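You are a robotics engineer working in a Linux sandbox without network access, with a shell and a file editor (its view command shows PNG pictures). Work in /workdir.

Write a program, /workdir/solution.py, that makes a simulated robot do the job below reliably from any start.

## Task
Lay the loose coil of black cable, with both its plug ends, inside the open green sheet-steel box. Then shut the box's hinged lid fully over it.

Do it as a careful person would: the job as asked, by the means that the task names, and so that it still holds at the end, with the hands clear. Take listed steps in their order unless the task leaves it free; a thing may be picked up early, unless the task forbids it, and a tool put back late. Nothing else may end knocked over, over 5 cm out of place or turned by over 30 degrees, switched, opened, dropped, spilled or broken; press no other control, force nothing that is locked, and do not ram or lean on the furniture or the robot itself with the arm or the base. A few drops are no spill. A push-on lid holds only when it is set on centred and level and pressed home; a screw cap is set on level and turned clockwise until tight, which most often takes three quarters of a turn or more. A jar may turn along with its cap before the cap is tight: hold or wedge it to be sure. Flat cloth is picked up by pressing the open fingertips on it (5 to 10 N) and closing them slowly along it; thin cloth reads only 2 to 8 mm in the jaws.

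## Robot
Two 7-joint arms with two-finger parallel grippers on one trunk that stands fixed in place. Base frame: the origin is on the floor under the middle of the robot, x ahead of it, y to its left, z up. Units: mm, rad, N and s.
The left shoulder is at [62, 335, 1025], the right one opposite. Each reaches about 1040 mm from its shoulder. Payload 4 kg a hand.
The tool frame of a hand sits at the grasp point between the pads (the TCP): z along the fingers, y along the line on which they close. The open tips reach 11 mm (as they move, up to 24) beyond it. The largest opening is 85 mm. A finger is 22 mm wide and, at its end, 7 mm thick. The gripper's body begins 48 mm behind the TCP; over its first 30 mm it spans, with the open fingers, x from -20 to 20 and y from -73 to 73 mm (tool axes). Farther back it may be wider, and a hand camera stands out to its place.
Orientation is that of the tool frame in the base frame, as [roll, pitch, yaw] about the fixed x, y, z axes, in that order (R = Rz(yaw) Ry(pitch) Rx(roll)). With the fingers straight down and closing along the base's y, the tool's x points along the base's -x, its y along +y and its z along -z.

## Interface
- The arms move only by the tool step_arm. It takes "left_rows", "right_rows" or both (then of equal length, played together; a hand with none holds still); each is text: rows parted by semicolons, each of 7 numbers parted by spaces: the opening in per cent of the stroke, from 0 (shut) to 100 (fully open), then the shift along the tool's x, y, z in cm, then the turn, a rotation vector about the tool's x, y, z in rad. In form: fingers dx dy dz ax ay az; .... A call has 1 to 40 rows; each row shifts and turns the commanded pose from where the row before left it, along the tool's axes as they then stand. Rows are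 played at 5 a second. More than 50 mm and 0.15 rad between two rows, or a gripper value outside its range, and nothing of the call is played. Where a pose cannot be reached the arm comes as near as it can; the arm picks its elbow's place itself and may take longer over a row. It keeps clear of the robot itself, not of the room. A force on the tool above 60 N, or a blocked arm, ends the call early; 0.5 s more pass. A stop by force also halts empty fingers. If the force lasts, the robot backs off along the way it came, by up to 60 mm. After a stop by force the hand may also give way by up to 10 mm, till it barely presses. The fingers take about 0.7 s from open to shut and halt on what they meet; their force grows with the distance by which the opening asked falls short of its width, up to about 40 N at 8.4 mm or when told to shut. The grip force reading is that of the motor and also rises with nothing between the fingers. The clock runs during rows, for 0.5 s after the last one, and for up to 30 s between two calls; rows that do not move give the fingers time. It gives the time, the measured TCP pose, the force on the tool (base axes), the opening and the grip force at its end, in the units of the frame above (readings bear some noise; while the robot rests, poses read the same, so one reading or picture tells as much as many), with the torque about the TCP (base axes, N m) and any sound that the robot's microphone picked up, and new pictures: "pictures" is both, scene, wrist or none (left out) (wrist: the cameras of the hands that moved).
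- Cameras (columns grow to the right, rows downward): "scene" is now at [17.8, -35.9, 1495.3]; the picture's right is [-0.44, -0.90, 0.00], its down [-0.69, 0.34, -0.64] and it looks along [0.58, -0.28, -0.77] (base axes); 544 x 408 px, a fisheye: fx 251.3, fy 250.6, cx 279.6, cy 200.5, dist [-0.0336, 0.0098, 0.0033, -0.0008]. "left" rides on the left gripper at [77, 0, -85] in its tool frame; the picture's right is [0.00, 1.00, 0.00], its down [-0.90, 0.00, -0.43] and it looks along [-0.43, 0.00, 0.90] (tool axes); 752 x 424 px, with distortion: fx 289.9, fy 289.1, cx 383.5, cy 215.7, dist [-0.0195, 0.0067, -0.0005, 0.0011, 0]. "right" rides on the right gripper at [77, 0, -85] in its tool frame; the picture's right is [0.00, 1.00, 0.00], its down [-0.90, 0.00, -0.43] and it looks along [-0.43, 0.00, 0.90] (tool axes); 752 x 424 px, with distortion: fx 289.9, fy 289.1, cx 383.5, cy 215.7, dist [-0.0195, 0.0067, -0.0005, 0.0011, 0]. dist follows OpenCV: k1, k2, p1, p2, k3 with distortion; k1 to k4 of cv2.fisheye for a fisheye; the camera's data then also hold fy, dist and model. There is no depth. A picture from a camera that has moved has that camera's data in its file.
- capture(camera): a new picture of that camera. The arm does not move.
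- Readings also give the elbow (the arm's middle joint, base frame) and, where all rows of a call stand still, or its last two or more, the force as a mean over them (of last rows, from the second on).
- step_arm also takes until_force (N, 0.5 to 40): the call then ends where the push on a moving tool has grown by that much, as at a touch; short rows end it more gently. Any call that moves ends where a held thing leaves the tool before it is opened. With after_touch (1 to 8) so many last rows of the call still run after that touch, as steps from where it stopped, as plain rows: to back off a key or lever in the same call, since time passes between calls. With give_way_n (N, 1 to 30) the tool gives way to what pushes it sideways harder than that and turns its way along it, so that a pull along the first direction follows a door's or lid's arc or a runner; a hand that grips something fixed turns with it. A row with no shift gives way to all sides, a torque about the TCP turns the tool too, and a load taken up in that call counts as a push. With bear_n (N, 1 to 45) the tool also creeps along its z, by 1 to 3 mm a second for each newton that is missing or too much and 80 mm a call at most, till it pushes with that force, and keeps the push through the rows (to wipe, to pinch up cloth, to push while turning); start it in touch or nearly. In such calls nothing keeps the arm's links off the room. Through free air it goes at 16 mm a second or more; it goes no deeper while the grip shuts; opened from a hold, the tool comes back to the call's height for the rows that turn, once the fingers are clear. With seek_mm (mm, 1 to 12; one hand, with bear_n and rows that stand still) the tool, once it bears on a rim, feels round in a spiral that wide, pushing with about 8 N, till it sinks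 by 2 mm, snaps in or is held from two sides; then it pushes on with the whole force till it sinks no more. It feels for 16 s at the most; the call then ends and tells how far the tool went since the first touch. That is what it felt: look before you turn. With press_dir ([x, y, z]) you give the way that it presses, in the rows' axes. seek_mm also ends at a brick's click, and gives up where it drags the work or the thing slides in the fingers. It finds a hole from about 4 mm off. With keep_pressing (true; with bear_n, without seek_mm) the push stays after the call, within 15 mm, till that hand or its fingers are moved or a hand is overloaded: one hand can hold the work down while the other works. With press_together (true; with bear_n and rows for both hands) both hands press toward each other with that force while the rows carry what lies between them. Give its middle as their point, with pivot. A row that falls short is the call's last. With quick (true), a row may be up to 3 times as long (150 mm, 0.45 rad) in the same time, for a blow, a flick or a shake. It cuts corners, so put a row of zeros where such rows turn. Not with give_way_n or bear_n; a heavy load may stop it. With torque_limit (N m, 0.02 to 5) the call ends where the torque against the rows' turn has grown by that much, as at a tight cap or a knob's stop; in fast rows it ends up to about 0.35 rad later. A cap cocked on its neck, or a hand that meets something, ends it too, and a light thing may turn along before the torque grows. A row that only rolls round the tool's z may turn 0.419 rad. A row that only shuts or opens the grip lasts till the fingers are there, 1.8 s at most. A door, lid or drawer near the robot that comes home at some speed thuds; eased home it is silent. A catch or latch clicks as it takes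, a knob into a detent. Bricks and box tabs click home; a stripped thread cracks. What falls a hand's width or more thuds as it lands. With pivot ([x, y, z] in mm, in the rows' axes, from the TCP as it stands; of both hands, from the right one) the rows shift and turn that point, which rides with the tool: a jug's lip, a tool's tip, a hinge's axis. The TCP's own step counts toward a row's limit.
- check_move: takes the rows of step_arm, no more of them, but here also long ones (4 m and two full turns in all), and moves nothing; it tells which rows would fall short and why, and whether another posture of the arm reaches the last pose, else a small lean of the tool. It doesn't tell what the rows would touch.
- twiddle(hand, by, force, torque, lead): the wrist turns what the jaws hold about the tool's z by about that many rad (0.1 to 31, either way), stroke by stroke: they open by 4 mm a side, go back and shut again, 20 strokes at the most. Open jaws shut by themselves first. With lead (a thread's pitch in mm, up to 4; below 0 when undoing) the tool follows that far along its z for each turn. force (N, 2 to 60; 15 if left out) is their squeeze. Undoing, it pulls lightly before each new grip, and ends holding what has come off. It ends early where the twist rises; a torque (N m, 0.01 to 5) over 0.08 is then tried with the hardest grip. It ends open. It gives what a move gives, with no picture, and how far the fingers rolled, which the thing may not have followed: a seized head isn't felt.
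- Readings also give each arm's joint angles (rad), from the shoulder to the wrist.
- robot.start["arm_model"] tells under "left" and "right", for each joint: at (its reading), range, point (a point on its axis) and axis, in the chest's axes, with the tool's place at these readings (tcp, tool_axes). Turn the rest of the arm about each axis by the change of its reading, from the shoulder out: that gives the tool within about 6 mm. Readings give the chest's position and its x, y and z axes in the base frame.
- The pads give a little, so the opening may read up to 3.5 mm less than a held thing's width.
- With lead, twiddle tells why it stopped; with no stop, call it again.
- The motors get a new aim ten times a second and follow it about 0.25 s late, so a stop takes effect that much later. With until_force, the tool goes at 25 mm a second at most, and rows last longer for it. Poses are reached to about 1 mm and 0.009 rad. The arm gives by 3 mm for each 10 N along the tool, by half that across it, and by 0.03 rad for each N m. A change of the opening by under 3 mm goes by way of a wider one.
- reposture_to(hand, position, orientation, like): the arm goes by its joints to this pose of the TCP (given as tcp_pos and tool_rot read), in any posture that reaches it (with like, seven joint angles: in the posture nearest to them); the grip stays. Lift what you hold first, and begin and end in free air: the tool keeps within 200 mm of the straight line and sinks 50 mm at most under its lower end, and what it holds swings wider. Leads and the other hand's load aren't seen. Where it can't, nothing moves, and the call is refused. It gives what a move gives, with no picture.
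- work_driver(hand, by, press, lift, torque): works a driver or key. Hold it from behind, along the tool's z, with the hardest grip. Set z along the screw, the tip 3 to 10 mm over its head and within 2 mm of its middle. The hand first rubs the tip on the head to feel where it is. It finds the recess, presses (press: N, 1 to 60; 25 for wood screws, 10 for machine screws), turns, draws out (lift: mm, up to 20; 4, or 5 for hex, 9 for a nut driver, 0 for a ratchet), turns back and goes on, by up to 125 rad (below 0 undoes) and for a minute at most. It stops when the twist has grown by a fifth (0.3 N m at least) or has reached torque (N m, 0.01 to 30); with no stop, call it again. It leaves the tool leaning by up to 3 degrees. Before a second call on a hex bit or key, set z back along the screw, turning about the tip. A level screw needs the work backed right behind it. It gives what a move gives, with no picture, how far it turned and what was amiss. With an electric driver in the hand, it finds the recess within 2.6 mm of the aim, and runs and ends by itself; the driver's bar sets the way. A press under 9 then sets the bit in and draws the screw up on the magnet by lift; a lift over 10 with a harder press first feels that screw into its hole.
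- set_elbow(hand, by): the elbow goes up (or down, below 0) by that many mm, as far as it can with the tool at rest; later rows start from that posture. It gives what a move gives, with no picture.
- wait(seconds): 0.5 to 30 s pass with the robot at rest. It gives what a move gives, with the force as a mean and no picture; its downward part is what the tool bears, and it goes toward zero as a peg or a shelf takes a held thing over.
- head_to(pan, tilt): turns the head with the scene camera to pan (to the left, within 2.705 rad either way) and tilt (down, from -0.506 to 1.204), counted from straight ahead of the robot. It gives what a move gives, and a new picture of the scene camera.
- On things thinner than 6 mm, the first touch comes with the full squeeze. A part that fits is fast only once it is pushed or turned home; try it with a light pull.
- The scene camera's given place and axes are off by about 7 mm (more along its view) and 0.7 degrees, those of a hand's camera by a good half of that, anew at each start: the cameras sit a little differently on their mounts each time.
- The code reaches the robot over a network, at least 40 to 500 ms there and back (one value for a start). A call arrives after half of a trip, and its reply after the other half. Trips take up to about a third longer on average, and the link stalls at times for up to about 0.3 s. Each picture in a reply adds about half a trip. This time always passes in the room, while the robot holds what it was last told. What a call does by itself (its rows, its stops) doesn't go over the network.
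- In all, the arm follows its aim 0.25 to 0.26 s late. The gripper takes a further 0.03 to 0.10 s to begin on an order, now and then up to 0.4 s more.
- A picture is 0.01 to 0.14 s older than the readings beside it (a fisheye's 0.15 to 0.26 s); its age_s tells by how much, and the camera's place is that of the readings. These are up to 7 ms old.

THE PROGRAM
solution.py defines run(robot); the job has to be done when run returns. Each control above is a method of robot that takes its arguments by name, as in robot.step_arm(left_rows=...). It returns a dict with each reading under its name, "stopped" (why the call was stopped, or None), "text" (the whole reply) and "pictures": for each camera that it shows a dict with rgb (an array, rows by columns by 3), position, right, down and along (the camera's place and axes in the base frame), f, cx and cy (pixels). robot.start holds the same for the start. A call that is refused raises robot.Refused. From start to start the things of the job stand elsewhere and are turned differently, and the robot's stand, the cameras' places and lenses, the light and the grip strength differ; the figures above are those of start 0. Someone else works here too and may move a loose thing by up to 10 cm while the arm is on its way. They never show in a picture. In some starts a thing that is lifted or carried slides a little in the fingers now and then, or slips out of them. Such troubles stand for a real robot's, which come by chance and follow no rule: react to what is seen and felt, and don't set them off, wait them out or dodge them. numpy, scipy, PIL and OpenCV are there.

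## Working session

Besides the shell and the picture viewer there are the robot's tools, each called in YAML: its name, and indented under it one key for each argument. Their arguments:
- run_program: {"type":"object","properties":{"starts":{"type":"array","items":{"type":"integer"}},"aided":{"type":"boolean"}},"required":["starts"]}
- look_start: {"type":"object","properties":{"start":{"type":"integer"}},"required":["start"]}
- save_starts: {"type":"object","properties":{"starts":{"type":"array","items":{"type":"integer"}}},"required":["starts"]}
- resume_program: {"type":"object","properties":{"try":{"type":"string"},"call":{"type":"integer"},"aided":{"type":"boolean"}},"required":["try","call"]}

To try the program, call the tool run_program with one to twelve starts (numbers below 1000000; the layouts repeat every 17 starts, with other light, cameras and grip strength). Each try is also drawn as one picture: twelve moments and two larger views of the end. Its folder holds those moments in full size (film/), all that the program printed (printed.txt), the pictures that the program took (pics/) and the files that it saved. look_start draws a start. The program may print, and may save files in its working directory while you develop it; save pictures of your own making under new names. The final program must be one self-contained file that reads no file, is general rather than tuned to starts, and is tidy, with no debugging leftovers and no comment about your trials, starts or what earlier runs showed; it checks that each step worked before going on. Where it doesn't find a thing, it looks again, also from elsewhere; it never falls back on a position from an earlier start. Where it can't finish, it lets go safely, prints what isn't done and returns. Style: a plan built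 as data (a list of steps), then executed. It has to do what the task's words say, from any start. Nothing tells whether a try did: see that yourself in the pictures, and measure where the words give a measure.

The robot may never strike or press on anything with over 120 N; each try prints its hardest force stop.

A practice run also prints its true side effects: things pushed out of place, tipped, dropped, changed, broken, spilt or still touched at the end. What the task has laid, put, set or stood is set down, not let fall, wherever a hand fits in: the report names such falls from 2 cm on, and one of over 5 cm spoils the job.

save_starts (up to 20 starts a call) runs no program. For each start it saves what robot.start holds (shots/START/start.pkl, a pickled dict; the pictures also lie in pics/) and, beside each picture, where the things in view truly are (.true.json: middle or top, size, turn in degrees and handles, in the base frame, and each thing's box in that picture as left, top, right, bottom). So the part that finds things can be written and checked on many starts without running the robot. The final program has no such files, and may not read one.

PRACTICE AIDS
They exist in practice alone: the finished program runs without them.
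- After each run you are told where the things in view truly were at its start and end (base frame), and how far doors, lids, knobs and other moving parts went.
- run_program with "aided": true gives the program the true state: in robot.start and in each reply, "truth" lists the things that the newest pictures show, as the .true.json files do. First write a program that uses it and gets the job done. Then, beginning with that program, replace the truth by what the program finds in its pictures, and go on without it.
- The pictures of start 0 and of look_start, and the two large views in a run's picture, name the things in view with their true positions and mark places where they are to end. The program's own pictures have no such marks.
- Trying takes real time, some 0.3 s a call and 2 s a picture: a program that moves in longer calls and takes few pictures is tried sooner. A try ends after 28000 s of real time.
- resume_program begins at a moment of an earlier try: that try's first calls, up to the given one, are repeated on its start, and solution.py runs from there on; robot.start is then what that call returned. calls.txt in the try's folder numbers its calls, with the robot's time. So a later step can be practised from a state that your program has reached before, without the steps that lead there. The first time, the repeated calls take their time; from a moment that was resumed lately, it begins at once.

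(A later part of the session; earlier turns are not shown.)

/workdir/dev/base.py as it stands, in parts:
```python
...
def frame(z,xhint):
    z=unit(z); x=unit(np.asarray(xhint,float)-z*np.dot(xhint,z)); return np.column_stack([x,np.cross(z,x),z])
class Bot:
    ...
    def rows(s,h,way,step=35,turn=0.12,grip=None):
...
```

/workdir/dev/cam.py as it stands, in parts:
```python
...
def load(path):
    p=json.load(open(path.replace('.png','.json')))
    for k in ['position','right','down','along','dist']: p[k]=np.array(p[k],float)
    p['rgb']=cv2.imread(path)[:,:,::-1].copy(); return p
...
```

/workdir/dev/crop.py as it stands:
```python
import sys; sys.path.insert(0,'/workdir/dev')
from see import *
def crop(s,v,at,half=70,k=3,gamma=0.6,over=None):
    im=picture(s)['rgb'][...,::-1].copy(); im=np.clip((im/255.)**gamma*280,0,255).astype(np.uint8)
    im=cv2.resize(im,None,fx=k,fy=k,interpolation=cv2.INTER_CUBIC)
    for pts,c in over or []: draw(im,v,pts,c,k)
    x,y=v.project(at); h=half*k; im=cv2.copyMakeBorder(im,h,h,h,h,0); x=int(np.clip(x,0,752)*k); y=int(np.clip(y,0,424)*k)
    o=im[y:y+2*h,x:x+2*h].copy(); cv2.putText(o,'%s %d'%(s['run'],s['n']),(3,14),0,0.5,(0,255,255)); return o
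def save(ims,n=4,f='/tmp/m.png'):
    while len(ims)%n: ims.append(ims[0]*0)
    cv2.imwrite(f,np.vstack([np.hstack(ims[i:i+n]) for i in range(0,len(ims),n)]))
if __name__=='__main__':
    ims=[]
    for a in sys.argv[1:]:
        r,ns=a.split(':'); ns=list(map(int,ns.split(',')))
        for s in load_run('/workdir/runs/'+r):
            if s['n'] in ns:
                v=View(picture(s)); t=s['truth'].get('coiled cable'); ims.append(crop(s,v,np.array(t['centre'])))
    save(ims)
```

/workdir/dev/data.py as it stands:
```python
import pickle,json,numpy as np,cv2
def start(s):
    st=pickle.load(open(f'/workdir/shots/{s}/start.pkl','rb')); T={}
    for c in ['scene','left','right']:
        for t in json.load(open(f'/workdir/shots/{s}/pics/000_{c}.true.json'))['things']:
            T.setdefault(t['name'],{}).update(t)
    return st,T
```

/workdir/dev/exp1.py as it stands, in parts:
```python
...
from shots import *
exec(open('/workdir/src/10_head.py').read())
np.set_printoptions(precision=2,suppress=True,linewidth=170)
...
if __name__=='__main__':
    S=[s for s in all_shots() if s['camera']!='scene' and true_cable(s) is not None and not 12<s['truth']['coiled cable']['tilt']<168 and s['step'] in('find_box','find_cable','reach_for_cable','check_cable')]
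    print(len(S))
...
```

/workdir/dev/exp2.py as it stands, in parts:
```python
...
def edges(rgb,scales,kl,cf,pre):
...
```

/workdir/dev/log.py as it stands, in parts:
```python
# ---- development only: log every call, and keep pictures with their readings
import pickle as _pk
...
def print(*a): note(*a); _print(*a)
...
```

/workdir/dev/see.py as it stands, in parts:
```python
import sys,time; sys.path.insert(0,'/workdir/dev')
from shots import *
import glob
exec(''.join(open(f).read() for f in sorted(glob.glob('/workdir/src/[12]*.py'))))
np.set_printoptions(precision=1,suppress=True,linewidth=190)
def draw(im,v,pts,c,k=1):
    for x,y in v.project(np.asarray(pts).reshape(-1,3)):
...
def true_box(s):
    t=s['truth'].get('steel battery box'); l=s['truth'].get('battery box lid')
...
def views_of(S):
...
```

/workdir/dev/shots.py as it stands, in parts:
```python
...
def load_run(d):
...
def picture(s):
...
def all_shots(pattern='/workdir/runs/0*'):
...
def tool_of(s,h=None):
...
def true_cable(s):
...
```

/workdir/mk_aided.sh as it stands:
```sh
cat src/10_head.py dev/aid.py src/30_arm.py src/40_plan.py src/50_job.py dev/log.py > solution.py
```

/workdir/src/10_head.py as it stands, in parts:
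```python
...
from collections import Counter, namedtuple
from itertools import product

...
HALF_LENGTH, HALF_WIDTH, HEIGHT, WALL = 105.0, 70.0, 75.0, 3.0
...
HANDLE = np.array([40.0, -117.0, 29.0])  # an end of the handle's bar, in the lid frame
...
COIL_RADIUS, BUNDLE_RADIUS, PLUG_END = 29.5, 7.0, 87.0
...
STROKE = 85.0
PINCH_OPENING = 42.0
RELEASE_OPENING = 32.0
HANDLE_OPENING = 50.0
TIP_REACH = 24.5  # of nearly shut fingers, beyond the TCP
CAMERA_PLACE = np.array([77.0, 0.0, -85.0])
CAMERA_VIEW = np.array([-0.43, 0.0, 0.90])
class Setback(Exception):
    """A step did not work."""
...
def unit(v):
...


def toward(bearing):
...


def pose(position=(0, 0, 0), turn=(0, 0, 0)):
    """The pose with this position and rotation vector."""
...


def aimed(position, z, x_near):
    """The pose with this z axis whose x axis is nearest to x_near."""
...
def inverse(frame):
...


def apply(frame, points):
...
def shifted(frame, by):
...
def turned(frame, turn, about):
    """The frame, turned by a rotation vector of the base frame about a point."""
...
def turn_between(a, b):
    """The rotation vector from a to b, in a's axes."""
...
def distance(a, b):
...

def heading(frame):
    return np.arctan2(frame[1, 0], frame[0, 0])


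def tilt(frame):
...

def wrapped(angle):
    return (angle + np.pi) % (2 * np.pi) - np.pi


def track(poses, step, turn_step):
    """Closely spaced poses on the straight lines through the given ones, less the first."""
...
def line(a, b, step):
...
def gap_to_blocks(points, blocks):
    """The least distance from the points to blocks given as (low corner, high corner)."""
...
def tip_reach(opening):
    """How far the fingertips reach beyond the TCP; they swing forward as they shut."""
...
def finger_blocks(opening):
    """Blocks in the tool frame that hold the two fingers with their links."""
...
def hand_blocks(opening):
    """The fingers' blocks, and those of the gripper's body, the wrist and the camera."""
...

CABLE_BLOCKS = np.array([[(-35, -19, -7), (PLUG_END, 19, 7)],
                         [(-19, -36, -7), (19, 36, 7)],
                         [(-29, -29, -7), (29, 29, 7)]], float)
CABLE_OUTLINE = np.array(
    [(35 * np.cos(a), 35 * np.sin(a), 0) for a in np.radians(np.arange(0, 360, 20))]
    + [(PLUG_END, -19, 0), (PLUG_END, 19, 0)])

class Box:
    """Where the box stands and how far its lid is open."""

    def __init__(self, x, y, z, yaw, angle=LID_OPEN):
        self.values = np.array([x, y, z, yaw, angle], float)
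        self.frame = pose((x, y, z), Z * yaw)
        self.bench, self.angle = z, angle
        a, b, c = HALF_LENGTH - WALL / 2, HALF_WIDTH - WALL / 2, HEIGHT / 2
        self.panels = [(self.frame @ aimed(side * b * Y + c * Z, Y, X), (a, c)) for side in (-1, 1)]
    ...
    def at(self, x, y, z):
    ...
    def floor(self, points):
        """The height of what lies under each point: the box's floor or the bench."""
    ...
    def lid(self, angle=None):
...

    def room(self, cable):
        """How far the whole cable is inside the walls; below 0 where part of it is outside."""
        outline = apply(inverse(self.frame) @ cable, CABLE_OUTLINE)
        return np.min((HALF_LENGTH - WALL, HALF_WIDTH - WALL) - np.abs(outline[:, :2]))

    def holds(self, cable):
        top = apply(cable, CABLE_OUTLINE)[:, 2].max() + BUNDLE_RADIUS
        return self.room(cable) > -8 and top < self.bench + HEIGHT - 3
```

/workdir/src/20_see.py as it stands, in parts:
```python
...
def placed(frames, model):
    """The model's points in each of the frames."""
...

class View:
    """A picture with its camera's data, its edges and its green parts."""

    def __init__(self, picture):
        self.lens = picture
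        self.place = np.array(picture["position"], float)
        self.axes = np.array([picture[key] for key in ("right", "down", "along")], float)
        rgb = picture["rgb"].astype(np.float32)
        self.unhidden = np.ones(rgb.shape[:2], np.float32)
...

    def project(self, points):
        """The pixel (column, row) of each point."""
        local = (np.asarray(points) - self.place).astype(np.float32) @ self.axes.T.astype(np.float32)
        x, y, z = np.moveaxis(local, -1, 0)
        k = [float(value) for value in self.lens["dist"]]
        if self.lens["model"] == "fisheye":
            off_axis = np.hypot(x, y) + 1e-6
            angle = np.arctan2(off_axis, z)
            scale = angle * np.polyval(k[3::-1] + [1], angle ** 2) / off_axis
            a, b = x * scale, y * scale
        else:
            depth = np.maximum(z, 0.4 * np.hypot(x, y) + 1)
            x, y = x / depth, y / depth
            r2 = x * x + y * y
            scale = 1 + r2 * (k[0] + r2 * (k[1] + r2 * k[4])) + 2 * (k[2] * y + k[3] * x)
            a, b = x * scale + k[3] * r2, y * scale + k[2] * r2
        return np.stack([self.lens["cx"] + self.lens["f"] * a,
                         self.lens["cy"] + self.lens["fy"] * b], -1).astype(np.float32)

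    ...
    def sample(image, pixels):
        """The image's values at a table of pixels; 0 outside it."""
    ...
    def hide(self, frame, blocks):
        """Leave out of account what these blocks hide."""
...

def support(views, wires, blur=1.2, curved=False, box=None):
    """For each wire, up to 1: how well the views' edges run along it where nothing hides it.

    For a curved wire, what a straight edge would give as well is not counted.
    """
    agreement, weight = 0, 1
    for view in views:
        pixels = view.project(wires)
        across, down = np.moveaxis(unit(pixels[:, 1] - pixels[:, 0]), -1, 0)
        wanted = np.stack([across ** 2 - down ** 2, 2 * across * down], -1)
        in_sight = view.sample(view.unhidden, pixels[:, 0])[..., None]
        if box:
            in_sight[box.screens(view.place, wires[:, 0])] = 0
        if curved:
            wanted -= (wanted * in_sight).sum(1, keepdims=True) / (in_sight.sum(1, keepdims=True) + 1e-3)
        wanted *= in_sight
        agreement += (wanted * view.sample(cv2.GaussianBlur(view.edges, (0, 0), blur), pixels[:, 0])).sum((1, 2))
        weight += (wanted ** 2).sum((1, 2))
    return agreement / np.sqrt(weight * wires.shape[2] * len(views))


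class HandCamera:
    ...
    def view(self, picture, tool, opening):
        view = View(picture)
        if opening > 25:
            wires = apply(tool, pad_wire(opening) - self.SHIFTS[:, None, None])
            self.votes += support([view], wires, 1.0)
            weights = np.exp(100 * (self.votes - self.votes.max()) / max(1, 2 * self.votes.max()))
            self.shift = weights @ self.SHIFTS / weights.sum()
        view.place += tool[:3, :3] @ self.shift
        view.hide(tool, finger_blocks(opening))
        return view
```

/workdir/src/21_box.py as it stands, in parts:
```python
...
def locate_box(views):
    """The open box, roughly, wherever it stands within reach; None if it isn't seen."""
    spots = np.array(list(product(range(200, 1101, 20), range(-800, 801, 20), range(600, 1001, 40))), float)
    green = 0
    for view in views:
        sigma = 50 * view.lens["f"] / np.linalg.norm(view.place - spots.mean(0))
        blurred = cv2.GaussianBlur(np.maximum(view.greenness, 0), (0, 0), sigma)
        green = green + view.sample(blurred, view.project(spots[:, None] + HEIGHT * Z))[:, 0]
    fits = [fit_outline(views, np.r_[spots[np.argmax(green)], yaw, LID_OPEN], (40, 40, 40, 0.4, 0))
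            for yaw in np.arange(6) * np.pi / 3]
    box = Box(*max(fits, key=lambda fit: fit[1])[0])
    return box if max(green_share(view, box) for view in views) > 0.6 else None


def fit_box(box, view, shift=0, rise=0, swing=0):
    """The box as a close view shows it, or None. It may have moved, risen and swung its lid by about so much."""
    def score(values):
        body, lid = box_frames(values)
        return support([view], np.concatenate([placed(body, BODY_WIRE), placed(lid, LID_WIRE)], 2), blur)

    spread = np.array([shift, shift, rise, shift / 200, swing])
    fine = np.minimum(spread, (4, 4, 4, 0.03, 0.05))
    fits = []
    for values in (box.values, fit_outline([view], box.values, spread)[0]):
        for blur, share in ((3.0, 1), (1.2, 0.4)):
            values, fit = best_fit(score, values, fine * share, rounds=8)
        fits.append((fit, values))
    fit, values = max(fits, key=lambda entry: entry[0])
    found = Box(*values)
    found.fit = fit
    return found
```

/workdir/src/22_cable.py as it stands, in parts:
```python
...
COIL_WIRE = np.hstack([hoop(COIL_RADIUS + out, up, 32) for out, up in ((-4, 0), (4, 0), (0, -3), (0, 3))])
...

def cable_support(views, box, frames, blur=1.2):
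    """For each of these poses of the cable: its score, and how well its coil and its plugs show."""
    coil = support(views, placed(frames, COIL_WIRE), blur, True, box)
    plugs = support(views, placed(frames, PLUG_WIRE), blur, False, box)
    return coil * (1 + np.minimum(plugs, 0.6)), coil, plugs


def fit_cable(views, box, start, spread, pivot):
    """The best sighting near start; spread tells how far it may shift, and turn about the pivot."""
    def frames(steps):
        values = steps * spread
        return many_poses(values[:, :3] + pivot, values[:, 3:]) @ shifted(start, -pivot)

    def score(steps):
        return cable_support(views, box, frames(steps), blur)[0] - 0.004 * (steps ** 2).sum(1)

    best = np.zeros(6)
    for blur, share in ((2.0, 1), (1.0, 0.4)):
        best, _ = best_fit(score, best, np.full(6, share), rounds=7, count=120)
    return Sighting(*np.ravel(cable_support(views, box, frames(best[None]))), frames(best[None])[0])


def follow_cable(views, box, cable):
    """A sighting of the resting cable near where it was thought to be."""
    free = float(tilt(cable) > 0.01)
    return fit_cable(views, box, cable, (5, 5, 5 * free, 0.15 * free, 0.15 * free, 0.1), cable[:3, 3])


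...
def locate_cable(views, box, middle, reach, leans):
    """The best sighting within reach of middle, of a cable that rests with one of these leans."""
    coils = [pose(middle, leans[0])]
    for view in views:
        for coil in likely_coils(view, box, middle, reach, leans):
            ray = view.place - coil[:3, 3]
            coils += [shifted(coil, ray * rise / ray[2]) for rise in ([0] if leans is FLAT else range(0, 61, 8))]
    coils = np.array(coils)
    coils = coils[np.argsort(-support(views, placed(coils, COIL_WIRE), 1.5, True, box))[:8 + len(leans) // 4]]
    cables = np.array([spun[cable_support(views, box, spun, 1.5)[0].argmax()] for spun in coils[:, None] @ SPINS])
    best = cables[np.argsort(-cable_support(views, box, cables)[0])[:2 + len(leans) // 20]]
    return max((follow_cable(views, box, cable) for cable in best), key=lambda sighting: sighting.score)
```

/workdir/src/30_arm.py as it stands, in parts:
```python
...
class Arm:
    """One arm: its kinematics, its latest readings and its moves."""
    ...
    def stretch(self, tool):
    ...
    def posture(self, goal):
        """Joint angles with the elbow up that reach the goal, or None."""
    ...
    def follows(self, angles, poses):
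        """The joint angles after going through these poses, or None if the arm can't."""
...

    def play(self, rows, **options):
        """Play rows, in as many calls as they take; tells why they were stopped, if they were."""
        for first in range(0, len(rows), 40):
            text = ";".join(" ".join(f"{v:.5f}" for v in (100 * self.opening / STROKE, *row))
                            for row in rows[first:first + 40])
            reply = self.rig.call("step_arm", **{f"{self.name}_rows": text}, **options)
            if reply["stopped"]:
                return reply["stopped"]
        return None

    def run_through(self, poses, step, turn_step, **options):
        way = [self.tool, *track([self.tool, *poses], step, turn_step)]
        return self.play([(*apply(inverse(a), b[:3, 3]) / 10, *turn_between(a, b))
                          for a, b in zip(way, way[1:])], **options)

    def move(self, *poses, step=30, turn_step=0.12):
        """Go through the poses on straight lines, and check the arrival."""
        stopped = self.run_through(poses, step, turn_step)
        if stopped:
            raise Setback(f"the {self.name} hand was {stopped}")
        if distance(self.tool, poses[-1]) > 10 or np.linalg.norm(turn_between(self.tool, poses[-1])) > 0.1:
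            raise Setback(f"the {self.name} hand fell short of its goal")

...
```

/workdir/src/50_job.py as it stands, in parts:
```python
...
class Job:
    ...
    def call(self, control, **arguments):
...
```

```bash
cd /workdir; python - <<'E'
s=open('src/20_see.py').read()
a=s.index('class View:'); b=s.index('    def project(self')
s=s[:a]+'''def blurred(image, sigma):
    return cv2.GaussianBlur(image, (0, 0), sigma)


def edge_tensor(layer):
    """Each pixel's edge direction, its angle doubled so that the sign drops out, and its energy."""
    gx, gy = cv2.Scharr(layer, cv2.CV_32F, 1, 0), cv2.Scharr(layer, cv2.CV_32F, 0, 1)
    return np.dstack([gy ** 2 - gx ** 2, -2 * gx * gy, gx ** 2 + gy ** 2 + 1e-7])


class View:
    """A picture with its camera's data, its green parts and its edges."""

    def __init__(self, picture):
        self.lens = picture
        self.place = np.array(picture["position"], float)
        self.axes = np.array([picture[key] for key in ("right", "down", "along")], float)
        rgb = picture["rgb"].astype(np.float32)
        lit = rgb.sum(2) > 30
        self.unhidden = np.ones(lit.shape, np.float32)

        red, green, blue = cv2.split(np.log(blurred(rgb, 1.0) + 8))
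        tints = [tint - np.median(tint[lit]) for tint in (green - 0.8 * red - 0.2 * blue, green - blue)]
        self.greenness = np.clip((np.minimum(tints[0], tints[1] + 0.08) - 0.05) / 0.03, -1, 1)

        # Colour is grainy, so only its strong edges count. Each edge is then measured
        # against those around it, which brings out the faint ones in the shade.
        colour = edge_tensor(tints[0])
        colour *= (colour[..., 2:] / (colour[..., 2:] + 20 * np.median(colour[lit, 2]))) ** 2
        tensor = blurred(colour + edge_tensor(np.log(blurred(cv2.cvtColor(rgb, cv2.COLOR_RGB2GRAY), 0.7) + 10)), 1.0)
        energy = tensor[..., 2]
        faint = np.minimum(0.5 * np.exp(blurred(np.log(energy), 6)), 4 * np.median(energy[lit]))
        self.edges = tensor[..., :2] / (energy + faint)[..., None]
        self.soft_edges = blurred(self.edges, 2.2)

'''+s[b:]
s=s.replace("def support(views, wires, blur=1.2, curved=False, box=None):","def support(views, wires, soft=False, curved=False, box=None):")
s=s.replace("view.sample(cv2.GaussianBlur(view.edges, (0, 0), blur), pixels[:, 0])","view.sample(view.soft_edges if soft else view.edges, pixels[:, 0])")
s=s.replace("support([view], wires, 1.0)","support([view], wires)")
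open('src/20_see.py','w').write(s)
s=open('src/21_box.py').read()
s=s.replace(", 2), blur)",", 2), soft)").replace("for blur, share in ((3.0, 1), (1.2, 0.4))","for soft, share in ((True, 1), (False, 0.4))")
s=s.replace('''        blurred = cv2.GaussianBlur(np.maximum(view.greenness, 0), (0, 0), sigma)
        green = green + view.sample(blurred, view.project''','''        green = green + view.sample(blurred(np.maximum(view.greenness, 0), sigma), view.project''')
open('src/21_box.py','w').write(s)
s=open('src/22_cable.py').read()
s=s.replace("frames, blur=1.2)","frames, soft=False)").replace("COIL_WIRE), blur,","COIL_WIRE), soft,").replace("PLUG_WIRE), blur,","PLUG_WIRE), soft,").replace("frames(steps), blur)","frames(steps), soft)").replace("for blur, share in ((2.0, 1), (1.0, 0.4))","for soft, share in ((True, 1), (False, 0.4))")
s=s.replace("placed(coils, COIL_WIRE), 1.5, True, box)","placed(coils, COIL_WIRE), curved=True, box=box)").replace("spun, 1.5)","spun)")
open('src/22_cable.py','w').write(s)
E
export OMP_NUM_THREADS=1 OPENBLAS_NUM_THREADS=1; python dev/ttilt.py 0 > /tmp/o0 2>&1 & python dev/ttilt.py 1 > /tmp/o1 2>&1; wait; cat /tmp/o0 /tmp/o1
```

```text
010_start23 1 true tilt 64 0.48 (0.43 0.13) tilt  0 off 318 1s
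010_start23 2 true tilt 64 0.41 (0.33 0.24) tilt  0 off 301 3s | 0.87 (0.55 0.59) tilt 63 off   1 14s
010_start23 3 true tilt 64 0.41 (0.35 0.20) tilt  0 off 301 4s | 0.76 (0.47 0.60) tilt 63 off   1 19s
010_start19 1 true tilt 90 0.46 (0.37 0.24) tilt  0 off 329 1s
010_start19 2 true tilt 90 0.33 (0.27 0.23) tilt  0 off 308 2s | 0.40 (0.28 0.41) tilt 90 off  86 12s
010_start19 3 true tilt 90 0.36 (0.29 0.22) tilt  0 off 326 4s | 0.64 (0.42 0.52) tilt 90 off   7 19s
010_start20 1 true tilt 0 0.83 (0.53 0.56) tilt  0 off   2 1s
010_start20 2 true tilt 0 0.56 (0.40 0.40) tilt  0 off   2 2s | 0.60 (0.43 0.37) tilt 64 off  86 12s
010_start20 3 true tilt 0 0.61 (0.42 0.43) tilt  0 off   2 3s | 0.59 (0.41 0.44) tilt  5 off   2 18s
010_start34 1 true tilt 0 0.68 (0.58 0.18) tilt  0 off  41 2s
010_start34 2 true tilt 0 0.49 (0.42 0.15) tilt  0 off  45 3s | 0.58 (0.45 0.29) tilt 19 off  12 17s
010_start34 3 true tilt 0 0.53 (0.43 0.23) tilt  0 off  43 5s | 0.59 (0.45 0.29) tilt 19 off  40 26s
010_start18 1 true tilt 180 0.50 (0.44 0.14) tilt  0 off   5 1s
010_start18 2 true tilt 180 0.51 (0.45 0.13) tilt  0 off  33 3s | 0.39 (0.31 0.26) tilt 66 off 392 14s
010_start18 3 true tilt 180 0.52 (0.46 0.14) tilt  0 off  33 5s | 0.38 (0.30 0.27) tilt 71 off 394 24s
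010_start27 1 true tilt 47 0.45 (0.41 0.10) tilt  0 off 324 1s
010_start27 2 true tilt 47 0.50 (0.46 0.09) tilt  0 off  43 3s | 1.04 (0.65 0.62) tilt 45 off   6 14s
010_start27 3 true tilt 47 0.43 (0.38 0.14) tilt  0 off  44 4s | 0.95 (0.59 0.60) tilt 46 off   6 20s
010_start22 1 true tilt 90 0.49 (0.39 0.26) tilt  0 off 259 1s
010_start22 2 true tilt 90 0.36 (0.31 0.18) tilt  0 off 257 3s | 0.47 (0.32 0.48) tilt 82 off  18 12s
010_start22 3 true tilt 90 0.41 (0.34 0.22) tilt  0 off 251 3s | 0.38 (0.28 0.35) tilt 58 off 171 19s
010_start25 1 true tilt 0 0.69 (0.46 0.48) tilt  0 off   2 1s
010_start25 2 true tilt 0 0.46 (0.33 0.38) tilt  0 off   5 3s | 0.48 (0.31 0.54) tilt 66 off  56 14s
010_start25 3 true tilt 0 0.47 (0.34 0.39) tilt  0 off   5 4s | 0.48 (0.33 0.42) tilt 11 off   7 23s
010_start33 1 true tilt 0 0.78 (0.52 0.49) tilt  0 off   5 2s
010_start33 2 true tilt 0 0.51 (0.38 0.34) tilt  0 off   7 3s | 0.51 (0.38 0.33) tilt 24 off  27 16s
010_start33 3 true tilt 0 0.57 (0.42 0.35) tilt  0 off   5 4s | 0.54 (0.42 0.30) tilt 16 off   7 19s
010_start29 1 true tilt 0 1.22 (0.78 0.57) tilt  0 off   1 2s
010_start29 2 true tilt 0 1.12 (0.77 0.45) tilt  0 off   1 3s | 1.12 (0.78 0.43) tilt  9 off   2 16s
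010_start29 3 true tilt 0 1.13 (0.76 0.48) tilt  0 off   1 4s | 1.15 (0.77 0.49) tilt  2 off   3 23s
```

```bash
cd /workdir; cat > dev/tbox.py <<'E'
import sys; sys.path.insert(0,'/workdir/dev')
from see import *
import pickle
part=int(sys.argv[1]); rng=np.random.default_rng(part); out=[]
for d in sorted(glob.glob('/workdir/runs/00*/shots.pkl'))[part::2]:
    S=load_run(d[:-10]); first=True
    for i,(s,v,c) in enumerate(views_of(S)):
        T=true_box(s); k=s['step']
        if s['camera']=='scene' or T is None: continue
        if k=='find_box' and i==3:
            b=Box(*(T.values+rng.normal(size=5)*(20,20,15,0.08,0))); kw=dict(shift=25,rise=20,swing=0.03)
        elif k=='carry_cable' and tool_of(s)[2,3]>880:
            k='brink' if apply(inverse(T.frame),tool_of(s)[:3,3])[0]<-105 else 'above'
            b=Box(*(T.values+rng.normal(size=5)*(2,2,0,0.01,0))); kw=dict(shift=4)
            if s['hold'] is not None: v.hide(tool_of(s)@inverse(s['hold']),CABLE_BLOCKS)
        elif k=='take_handle': b=Box(*(T.values+rng.normal(size=5)*(2,2,0,0.01,0))); kw=dict(shift=4,swing=0.03)
        elif k=='check_lid': b=Box(*(T.values+rng.normal(size=5)*(2,2,0,0.01,0.1))); kw=dict(shift=4,swing=0.2)
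        else: continue
        f=fit_box(b,v,**kw); e=f.values-T.values
        he=apply(inverse(T.lid()),apply(f.lid(),HANDLE*(-1,1,1)))-HANDLE*(-1,1,1)
        g=fit_box(Box(*(T.values+np.r_[toward(rng.uniform(0,7))*rng.uniform(40,100),0,0])),v,**dict(kw,shift=4))
        out.append((k,*(T.frame[:3,:3].T@e[:3]),*np.degrees(e[3:]),*he,f.fit,g.fit if distance(g.frame,T.frame)>15 else 0))
pickle.dump(out,open('/tmp/b%d.pkl'%part,'wb'))
E
cat > /tmp/sum.py <<'E'
import pickle,numpy as np
np.set_printoptions(precision=2,suppress=True,linewidth=200)
o=pickle.load(open('/tmp/b0.pkl','rb'))+pickle.load(open('/tmp/b1.pkl','rb'))
for k in sorted(set(r[0] for r in o)):
    a=np.array([r[1:] for r in o if r[0]==k]); print(k,len(a),'u v z yaw lid handle(3) fit false'); print(np.percentile(a,[0,50,100],axis=0))
E
export OMP_NUM_THREADS=1 OPENBLAS_NUM_THREADS=1; python dev/tbox.py 0 > /tmp/o0 2>&1 & python dev/tbox.py 1 > /tmp/o1 2>&1; wait; cat /tmp/o0 /tmp/o1; python /tmp/sum.py
python - <<'E'
import sys; sys.path.insert(0,'/workdir/dev')
from data import *
np.set_printoptions(precision=0,suppress=True)
st,T=start(0); b=T['steel battery box']; 
for n,t in T.items():
    p=t.get('top') or t.get('centre')
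    if p and p[2]>760 and np.hypot(p[0]-500,p[1]-120)<420: print(n,p,t.get('size'))
print([ (start(s)[1]['coiled cable']['centre'][:2]) for s in range(17)])
E
```

```text
above 16 u v z yaw lid handle(3) fit false
[[-1.35 -2.42  0.   -0.89  0.   -3.84 -0.67 -2.4   0.37  0.  ]
 [ 0.03  0.22  0.   -0.13  0.   -0.13  0.13 -0.5   0.43  0.  ]
 [ 1.72  2.47  0.    1.61  0.    2.54  0.64  2.48  0.46  0.23]]
brink 16 u v z yaw lid handle(3) fit false
[[-3.33 -1.89  0.   -0.75  0.   -8.67 -0.52 -2.54  0.33  0.  ]
 [-1.21  0.58  0.    1.59  0.   -5.1   0.16 -0.61  0.36  0.  ]
 [ 0.8   3.87  0.    2.69  0.    2.22  0.68  1.94  0.45  0.26]]
check_lid 15 u v z yaw lid handle(3) fit false
[[ 1.12 -1.8   0.   -1.45 -0.93  0.83 -1.42 -1.9   0.42  0.  ]
 [ 3.66 -0.49  0.   -0.49 -0.14  3.22 -0.11 -0.28  0.45  0.  ]
 [ 5.01  0.87  0.    0.08  0.63  4.64  1.35  1.29  0.48  0.31]]
find_box 16 u v z yaw lid handle(3) fit false
[[-3.21 -0.51 -5.8  -0.83 -4.04 -3.39 -1.81 -8.45  0.53  0.  ]
 [ 0.6   0.9  -2.12  0.05 -2.21 -0.24  0.68 -3.29  0.57  0.  ]
 [ 2.55  2.    0.23  1.02  0.51  3.36  5.59  2.6   0.58  0.45]]
take_handle 30 u v z yaw lid handle(3) fit false
[[-2.79 -3.5   0.   -0.61 -1.44 -1.47 -1.66 -3.65  0.48  0.  ]
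 [ 0.79  0.78  0.    0.1  -0.17  0.69 -0.18 -0.44  0.53  0.  ]
 [ 5.38  3.46  0.    1.    0.9   4.03  1.03  2.78  0.59  0.32]]
coiled cable [500.0, 92.0, 787.0] [112.0, 69.0, 14.0]
steel battery box [693.0, -156.0, 783.0] [196.0, 126.0]
battery box lid [759.0, -89.0, 927.0] None
[[500.0, 92.0], [514.0, 169.0], [456.0, 166.0], [379.0, 93.0], [400.0, 50.0], [536.0, 142.0], [395.0, 48.0], [418.0, 277.0], [434.0, -5.0], [540.0, 183.0], [578.0, 75.0], [620.0, 109.0], [580.0, 90.0], [435.0, 46.0], [519.0, 119.0], [369.0, 168.0], [448.0, -3.0]]
```

```bash
cd /workdir; cat > /tmp/top.py <<'E'
import sys; sys.path.insert(0,'/workdir/dev')
from see import *
from data import start
ims=[]
pos={}
for s in all_shots('/workdir/runs/00*'):
    C=true_cable(s)
    if C is not None and s['hold'] is None and s['step']!='check_cable' and s['step']!='take_handle': pos.setdefault(int(s['run'].split('start')[1])%17,[]).append(C)
for n in (7,9,11,1,15,10):
    st,T=start(n); t=T['steel battery box']; box=Box(*t['top'][:2],780,np.radians(t['yaw']))
    v=View(st['pictures']['left'])
    gx,gy=np.meshgrid(np.arange(-560,100,1.25),np.arange(480,-160,-1.25))
    im=cv2.remap(st['pictures']['left']['rgb'][...,::-1].copy(),v.project(apply(box.frame,np.dstack([gx,gy,0*gx+3]))),None,cv2.INTER_LINEAR)
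    P=lambda p:((apply(inverse(box.frame),p)[:,:2]*(1,-1)+(560,480))/1.25).astype(np.int32)
    cv2.polylines(im,[P(apply(box.frame,RIM))],True,(0,255,255))
    for C in pos.get(n,[]): cv2.polylines(im,[cv2.convexHull(P(apply(C,CABLE_OUTLINE)))],True,(255,255,0))
    cv2.putText(im,str(n),(5,20),0,0.7,(0,255,255)); ims.append(im)
cv2.imwrite('/tmp/m.png',np.vstack([np.hstack(ims[:3]),np.hstack(ims[3:])]))
E
python /tmp/top.py
```

```text
(no output)
```

View /tmp/m.png

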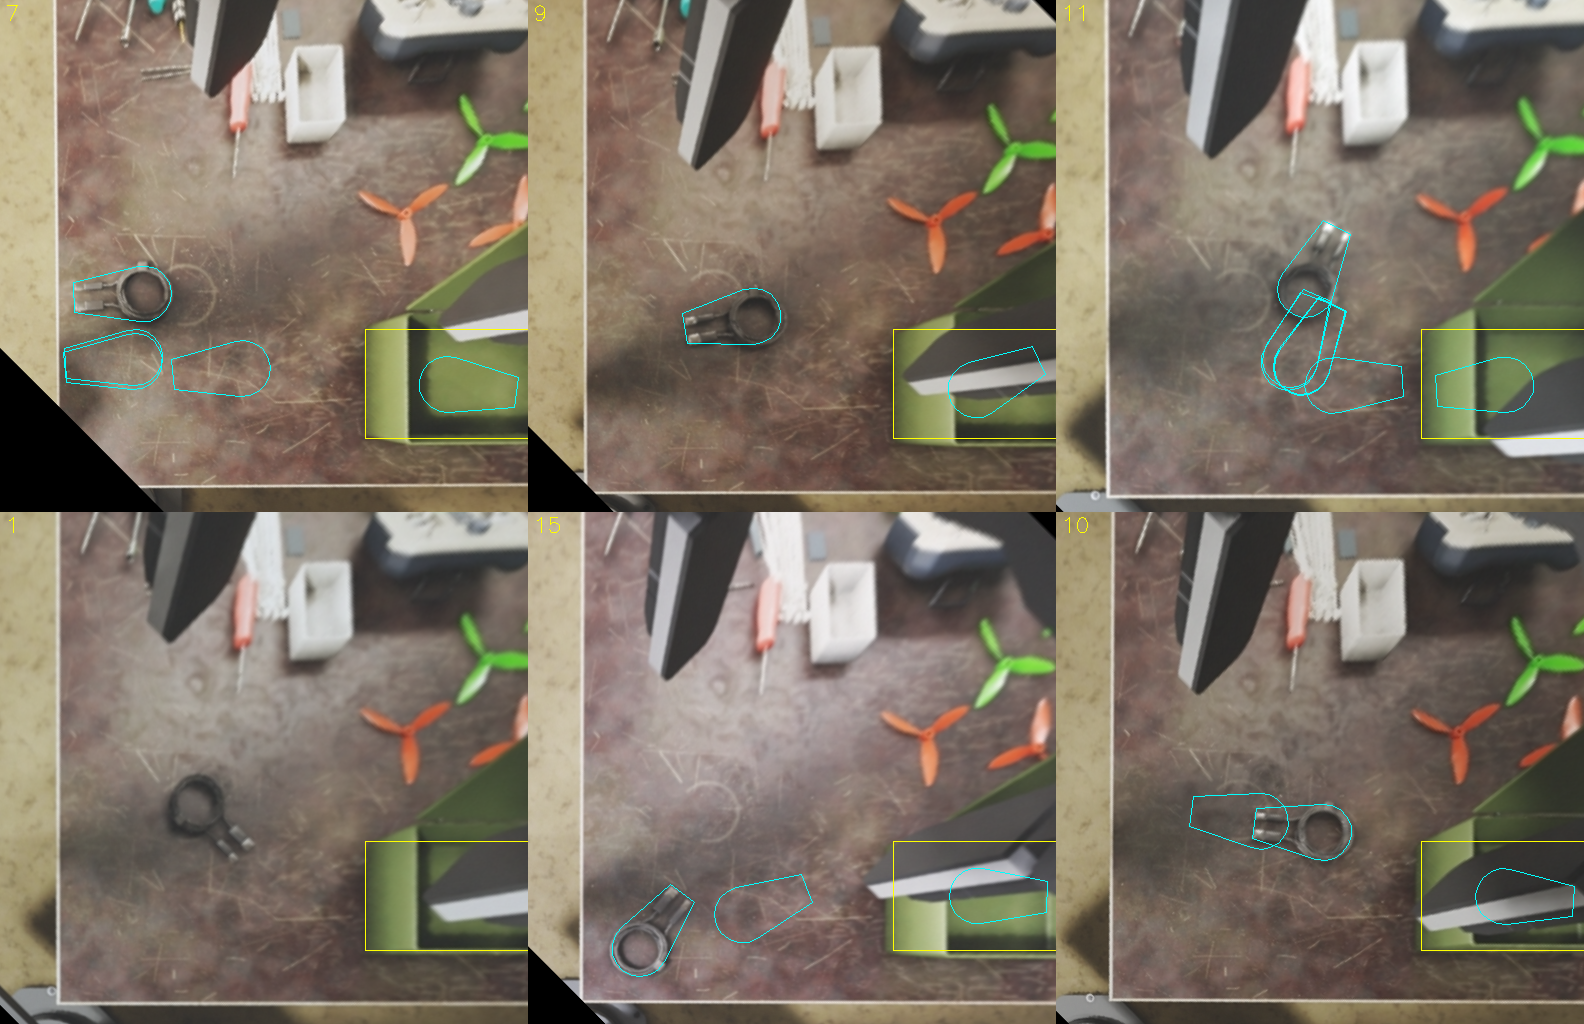

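```bash
cd /workdir; cp -r src /tmp/src_old; python - <<'E'
s=open('src/10_head.py').read()
s=s.replace("PINCH_OPENING = 42.0","PINCH_OPENING = 36.0")
s=s.replace("TIP_REACH = 24.5  # of nearly shut fingers, beyond the TCP\n","")
s=s.replace('''def heading(frame):''','''def angle_between(a, b):
    return np.linalg.norm(turn_between(a, b))


def heading(frame):''')
s=s.replace('''def wrapped(angle):''','''def lies_flat(cable):
    return tilt(cable) < 0.01


def wrapped(angle):''')
a=s.index('CABLE_BLOCKS ='); b=s.index('class Box:')
s=s[:a]+'''def lowest(frame, blocks):
    """The height of the lowest corner of blocks that ride with the frame."""
    return frame[2, 3] + (blocks * frame[2, :3]).min(1).sum(1).min()


CABLE_BLOCKS = np.array([[(-37, -19, -7), (PLUG_END, 19, 7)],
                         [(-19, -37, -7), (19, 37, 7)],
                         [(-30, -30, -7), (30, 30, 7)]], float)
CABLE_CORE = np.vstack([[COIL_RADIUS * toward(angle) for angle in np.radians(np.arange(0, 360, 12))],
                        *(line((36, y, 0), (PLUG_END - BUNDLE_RADIUS, y, 0), 6) for y in (-12, 12))])


'''+s[b:]
a=s.index('    def room(self')
s=s[:a]+'''    def room(self, cable):
        """How far the whole cable is inside the walls; below 0 where part of it is outside."""
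        core = apply(inverse(self.frame) @ cable, CABLE_CORE)
        return np.min((HALF_LENGTH, HALF_WIDTH) - np.abs(core[:, :2])) - WALL - BUNDLE_RADIUS

    def holds(self, cable):
        """Whether the cable lies flat on the box's floor, and so with its plugs inside the walls."""
        return lies_flat(cable) and self.floor(cable[:3, 3]) > self.bench


'''
open('src/10_head.py','w').write(s)

s=open('src/21_box.py').read()
s=s.replace('''    """The box as a close view shows it, or None. It may have moved, risen and swung its lid by about so much."""''','''    """The box as a close view shows it, and its score. It may have moved and swung by about so much."""''')
a=s.index("        fits.append((fit, values))")
s=s[:a]+'''        fits.append((Box(*values), fit))
    return max(fits, key=lambda entry: entry[1])


'''
open('src/21_box.py','w').write(s)
s=open('src/22_cable.py').read()
s=s.replace("free = float(tilt(cable) > 0.01)","free = 0 if lies_flat(cable) else 1")+"\n\n"
open('src/22_cable.py','w').write(s)

s=open('src/30_arm.py').read()
a=s.index('    def play(self'); b=s.index('    def move(self')
s=s[:a]+'''    def play(self, rows, **options):
        """Play rows, in as many calls as they take; tells why they were stopped, if they were."""
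        for first in range(0, len(rows), 40):
            text = ";".join(" ".join(f"{v:.5f}" for v in (100 * self.opening / STROKE, *row))
                            for row in rows[first:first + 40])
            reply = self.rig.call("step_arm", **{f"{self.name}_rows": text}, **options)
            if reply["stopped"]:
                return reply["stopped"]
        return None

    def run_through(self, poses, step, turn_step, **options):
        """Go through the poses on straight lines; tells why the hand was stopped, if it was."""
        for _ in range(2):
            way = [self.tool, *track([self.tool, *poses], step, turn_step)]
            stopped = self.play([(*apply(inverse(a), b[:3, 3]) / 10, *turn_between(a, b))
                                 for a, b in zip(way, way[1:])], **options)
            # Word of a slip may come late, and then stops the open hand as it sets out.
            if not (stopped and "left the tool" in stopped and self.opening > 0):
                break
        return stopped

'''+s[b:]
s=s.replace('''        """Go through the poses on straight lines, and check the arrival."""''','''        """Go through the poses, and check the arrival."""''')
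s=s.replace("np.linalg.norm(turn_between(self.tool, poses[-1])) > 0.1","angle_between(self.tool, poses[-1]) > 0.1")
open('src/30_arm.py','w').write(s)
E
cat > src/40_plan.py <<'E'
# ---------------------------------------------------------------- planning

CARRY_HEIGHT = 25.0  # of the cable over the bench
OVER_RIM = HEIGHT + 22.0  # of the cable over the bench, where it crosses the rim
SAFE_GAP = 7.0
SHUT = 2 * BUNDLE_RADIUS  # the opening of fingers that hold the bundle
TIP_SWING = tip_reach(SHUT) - tip_reach(PINCH_OPENING) + 1  # room under the fingertips for shutting them

# hold is the tool's pose in the cable's frame; a route's way and goal are poses of the cable.
Transfer = namedtuple("Transfer", "arm hold hover route")
Route = namedtuple("Route", "way goal crosses_rim")


def pinches(box, cable):
    """Tool poses that pinch the coil's bundle from above, each with its awkwardness, the plainest first."""
    leans = [0 * X] + [np.tan(angle) * toward(bearing)
                       for angle, bearing in product((0.12, 0.3, 0.5), np.arange(12) * np.pi / 6)]
    fingers, core, found = finger_blocks(PINCH_OPENING), apply(cable, CABLE_CORE), []
    for around, lean in product(np.radians(np.arange(30, 331, 15)), leans):
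        spoke, down = cable @ pose(turn=Z * around), unit(lean - Z)
        middle, tangent = apply(spoke, COIL_RADIUS * X), spoke[:3, 1]
        tool = aimed(middle - down * tip_reach(SHUT), down, tangent)
        bite = min(10, (lowest(tool, fingers) - box.floor(middle)) / -down[2] - TIP_SWING)
        tool, slant = shifted(tool, bite * down), abs(down @ tangent)
        if slant > 0.65 or bite + 8 * slant < 3.5:
            continue
        if min(gap_to_blocks(apply(inverse(shifted(tool, -back * down)), core), fingers)
               for back in (-3, 25)) > BUNDLE_RADIUS + 1:
            awkwardness = abs(around - np.pi) + 3 * np.linalg.norm(lean) + 2 * slant
            found += [(awkwardness, tool), (awkwardness, tool @ pose(turn=Z * np.pi))]
    return sorted(found, key=lambda entry: entry[0])


def at_height(cable, height):
    """The cable's pose, moved up or down till its lowest point is at this height."""
    return shifted(cable, Z * (height + BUNDLE_RADIUS - apply(cable, CABLE_CORE)[:, 2].min()))


def near_end(box):
    """Which end of the box, along its x, faces the robot."""
    return -1.0 if box.frame[:2, 0] @ box.frame[:2, 3] > 0 else 1.0


def places_in_box(arm, box, hold):
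    """Poses of the cable on the box's floor that the hand can give it, the best first."""
    facing_front = heading(box.frame) - np.pi / 2 - heading(hold)
    outward = unit((box.at(0, 0, 0) - arm.shoulder) * (1, 1, 0))
    for lean, twist in product((0, 0.12, 0.24), (0, 0.25, -0.25, 0.5, -0.5)):
        flat = pose(box.at(0, 0, WALL + BUNDLE_RADIUS), Z * (facing_front + twist))
        core = apply(inverse(box.frame) @ flat, CABLE_CORE)[:, :2]
        options = []
        for shift in np.arange(-30, 31, 6):
            cable = shifted(flat, box.frame[:3, :2] @ ((shift, 0) - (core.min(0) + core.max(0)) / 2))
            cable = turned(cable, lean * np.cross(outward, Z), cable[:3, 3])
            tool = cable @ hold
            if box.room(cable) > 12 and arm.stretch(shifted(tool, Z * OVER_RIM)) < arm.STRETCH:
                gap = box.gap([tool, shifted(tool, 40 * Z)], hand_blocks(RELEASE_OPENING))
                options.append((min(gap, box.room(cable) - 6), cable))
        margin, cable = max(options, key=lambda option: option[0], default=(0, None))
        if margin > SAFE_GAP:
            yield at_height(cable, box.bench + WALL)


def sweep(start, end, long_way=False):
    """Poses from start to end that turn about the vertical, the short or the long way round."""
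    turn = wrapped(heading(end) - heading(start))
    if long_way:
        turn -= np.sign(turn) * 2 * np.pi
    count = int(abs(turn) / 0.4) + 1
    return [shifted(turned(start, Z * turn * share, start[:3, 3]), (end[:3, 3] - start[:3, 3]) * share)
            for share in np.arange(1, count) / count] + [end]


def routes_into_box(arm, box, cable, hold):
    """Ways into the box: low over the bench, then up before its near end, to cross the rim from there."""
    outward, low, high = box.frame[:3, 0] * near_end(box), box.bench + CARRY_HEIGHT, box.bench + OVER_RIM
    for goal in places_in_box(arm, box, hold):
        trailing = ((apply(goal, CABLE_CORE) - box.at(0, 0, 0)) @ outward).min()
        brink = at_height(shifted(goal, outward * (HALF_LENGTH + 20 - trailing)), high)
        for height, run_up, long_way in product((low, high), (25, 90), (False, True)):
            lifted, before = at_height(cable, height), at_height(shifted(brink, outward * run_up), height)
            yield Route([lifted, *sweep(lifted, before, long_way), brink], goal, True)


def routes_within_box(arm, box, cable, hold):
    """The way by which a cable that fell into the box is laid anew, nearer to the middle."""
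    along = box.frame[:3, 0]
    goal = shifted(cable, along * np.clip((box.at(0, 0, 0) - cable[:3, 3]) @ along, -15, 15))
    yield Route([at_height(cable, box.bench + CARRY_HEIGHT)], goal, False)


def routes_to_bench(arm, box, cable, hold):
    """Ways to the bench before the box's near end, with the cable levelled as far as the hand can lean."""
    normal, spot = cable[:3, 2] * np.sign(cable[2, 2]), box.at(near_end(box) * (HALF_LENGTH + 170), 20, 0)
    options = [turned(cable, unit(np.cross(normal, up)) * np.arccos(normal @ up) * share, cable[:3, 3])
               for up, share in product((Z, -Z), (1, 0.85, 0.7))]
    level = min((p for p in options if (p @ hold)[2, 2] < -np.cos(0.62)), key=tilt, default=None)
    if level is None or tilt(level) > 0.55:
        return
    for height, turn in product((CARRY_HEIGHT, OVER_RIM), (0, 0.7, -0.7, 1.5, -1.5)):
        lifted, before, after = (at_height(p, box.bench + height) for p in (cable, cable, level))
        before, after = (shifted(turned(p, Z * turn, p[:3, 3]), (spot - p[:3, 3]) * (1, 1, 0))
                         for p in (before, after))
        yield Route([lifted, before, after], at_height(after, box.bench), False)


def above_goal(route):
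    return at_height(route.goal, apply(route.way[-1], CABLE_CORE)[:, 2].min() - BUNDLE_RADIUS)


def workable(arm, angles, box, cable, hold, route):
    """Whether the arm can follow the route with hand and cable clear of the box and the bench."""
    corners = [*route.way, above_goal(route), route.goal]
    way = track(corners, 20, 0.2)
    tools, hand = [p @ hold for p in way], hand_blocks(SHUT)
    least_gap = min(SAFE_GAP, box.gap([cable], CABLE_BLOCKS) - 2) if box.holds(cable) else SAFE_GAP
    return (max(arm.stretch(p) for p in tools) < arm.STRETCH
            and lowest(tools[-1], hand[-3:]) > box.bench + 15
            and box.gap(way, CABLE_BLOCKS) > least_gap
            and box.gap(tools, hand) > SAFE_GAP / 2
            and arm.follows(angles, [p @ hold for p in corners]) is not None)


def transfers(arms, box, cable, routes, failed):
    """Transfers by such routes, each with its cost, from the plainest pinches that have not failed before."""
    for awkwardness, tool in pinches(box, cable):
        hold, hover = inverse(cable) @ tool, tool @ pose(-Z * (75 + 70 * np.sin(tilt(cable))))
        if (any(distance(tool, other) < 12 and angle_between(tool, other) < 0.4 for other in failed)
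                or box.gap(track([hover, tool], 20, 1), hand_blocks(PINCH_OPENING)) < SAFE_GAP / 2):
            continue
        for arm in arms:
            angles = arm.posture(hover)
            route = angles is not None and next((route for route in routes(arm, box, cable, hold)
                                                 if workable(arm, angles, box, cable, hold, route)), None)
            turning = route and sum(map(angle_between, route.way, route.way[1:]))
            yield route and (2 * awkwardness + turning + 30 * tilt(route.goal), Transfer(arm, hold, hover, route))


def plan_transfer(arms, box, cable, failed):
    """The hand, pinch and route that take the cable into the box or else to a better spot; or None."""
    if box.holds(cable):
        choices = [(routes_within_box, 1000)]
    elif lies_flat(cable):
        choices = [(routes_into_box, 60), (routes_to_bench, 1000)]
    else:
        choices = [(routes_to_bench, 1000)]
    for routes, patience in choices:
        tried = islice(transfers(arms, box, cable, routes, failed), patience)
        best = min(islice(filter(None, tried), 4), key=lambda entry: entry[0], default=None)
        if best:
            return best[1]
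    return None


def handle_grip(box, end, angle, back=0.0):
    """The tool pose that holds the handle at one end, coming along the hinge and a little downward."""
    along = -end * X * np.cos(0.35) - Z * np.sin(0.35)
    point = (HANDLE - 6 * X) * (end, 1, 1)
    return box.lid(angle) @ aimed(point - back * along, along, Z)


def off_the_lid(box, end):
    """The poses by which the hand leaves the handle of the shut lid."""
    return [handle_grip(box, end, 0, 45), shifted(handle_grip(box, end, 0, 75), 70 * Z)]


def plan_lid(arms, box):
    """The hand, and the end of the handle, with which the lid can be led all the way down."""
    for end, arm in product((near_end(box), -near_end(box)), arms):
        angles = arm.posture(handle_grip(box, end, box.angle, 160))
        arc = [handle_grip(box, end, angle) for angle in np.linspace(box.angle, 0, 12)]
        if angles is not None and arm.follows(angles, arc + off_the_lid(box, end)) is not None:
            return arm, end
    raise Setback("neither hand can lead the lid down")


def vantage(target, bearing, reach, pitch):
    """The tool pose whose camera sees the target, clear of the fingers, from this side and distance."""
    side, lean = toward(bearing), pitch - 0.25
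    camera = target + reach * (np.sin(pitch) * side + np.cos(pitch) * Z)
    return aimed(camera, -np.sin(lean) * side - np.cos(lean) * Z, side) @ pose(-CAMERA_PLACE)


E
sed -i 's/from itertools import product/from itertools import islice, product/' src/10_head.py
cat > dev/tplan.py <<'E'
import sys,time; sys.path.insert(0,'/workdir/dev')
from data import *
import glob
exec(''.join(open(f).read() for f in sorted(glob.glob('/workdir/src/[1-4]*.py'))))
np.set_printoptions(precision=2,suppress=True,linewidth=170)
class O: pass
def setup(s):
    st,T=start(s); rig=O(); rig.robot=O(); rig.robot.start=st; rig.readings=st
    arms=[Arm(rig,'right'),Arm(rig,'left')]
    t=T['steel battery box']; box=Box(*t['top'][:2],780,np.radians(t['yaw']))
    t=T['coiled cable']; cable=pose(t['centre'],Z*np.radians(t['yaw']))@pose(-19.5*X)
    return arms,box,cable
def tell(box,cable,p):
    if not p: return 'NONE'
    T=cable@p.hold; pt=apply(p.hold,Z*18); r=p.route
    return '%s around %4.0f lean %.2f %s turn %.1f goal tilt %.2f toollean %.2f h %.0f'%(p.arm.name[0],np.degrees(np.arctan2(pt[1],pt[0]))%360,tilt(T),'IN ' if r.crosses_rim else 're ' if box.holds(cable) else 'BENCH',sum(map(angle_between,r.way,r.way[1:])),tilt(r.goal),tilt(r.goal@p.hold),r.way[0][2,3]-780)
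if __name__=='__main__':
  for s in range(17):
    arms,box,cable=setup(s)
    t0=time.time(); p=plan_transfer(arms,box,cable,[]); print(s,tell(box,cable,p),p and (inverse(box.frame)@p.route.goal@p.hold)[:2,3],'%.1fs'%(time.time()-t0))
E
OMP_NUM_THREADS=1 python dev/tplan.py
```

```text
0 r around  180 lean 0.00 IN  turn 1.6 goal tilt 0.00 toollean 0.00 h 32 [30.75  0.  ] 2.9s
1 r around  210 lean 0.00 IN  turn 6.0 goal tilt 0.00 toollean 0.00 h 32 [-28.47  10.45] 5.0s
2 r around  180 lean 0.00 IN  turn 1.3 goal tilt 0.00 toollean 0.00 h 32 [-30.75   0.  ] 2.4s
3 r around  195 lean 0.00 IN  turn 0.4 goal tilt 0.00 toollean 0.00 h 32 [30.96 -1.42] 3.7s
4 l around  180 lean 0.00 IN  turn 0.5 goal tilt 0.00 toollean 0.00 h 32 [-30.75   0.  ] 1.7s
5 r around  180 lean 0.00 IN  turn 0.3 goal tilt 0.00 toollean 0.00 h 32 [30.75  0.  ] 3.8s
6 r around  180 lean 0.00 IN  turn 1.8 goal tilt 0.00 toollean 0.00 h 32 [-30.75  -0.  ] 2.1s
7 r around  180 lean 0.00 IN  turn 3.2 goal tilt 0.00 toollean 0.00 h 32 [-30.75  -0.  ] 1.4s
8 r around  180 lean 0.00 IN  turn 0.0 goal tilt 0.00 toollean 0.00 h 32 [30.75 -0.  ] 3.3s
9 r around  165 lean 0.00 IN  turn 3.1 goal tilt 0.00 toollean 0.00 h 32 [-30.96  -1.42] 4.2s
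10 r around  195 lean 0.00 IN  turn 0.1 goal tilt 0.00 toollean 0.00 h 32 [30.96 -1.42] 6.8s
11 r around  180 lean 0.00 IN  turn 1.1 goal tilt 0.00 toollean 0.00 h 32 [-30.75  -0.  ] 2.6s
12 r around  165 lean 0.00 IN  turn 0.6 goal tilt 0.00 toollean 0.00 h 32 [-27.71 -17.37] 6.8s
13 r around  180 lean 0.00 IN  turn 3.1 goal tilt 0.00 toollean 0.00 h 32 [30.75  0.  ] 3.9s
14 r around  180 lean 0.00 IN  turn 4.4 goal tilt 0.00 toollean 0.00 h 32 [-30.75  -0.  ] 2.4s
15 r around  180 lean 0.00 IN  turn 0.9 goal tilt 0.00 toollean 0.00 h 32 [-30.75  -0.  ] 2.9s
16 r around  180 lean 0.00 IN  turn 3.0 goal tilt 0.00 toollean 0.00 h 32 [30.75  0.  ] 2.8s
```

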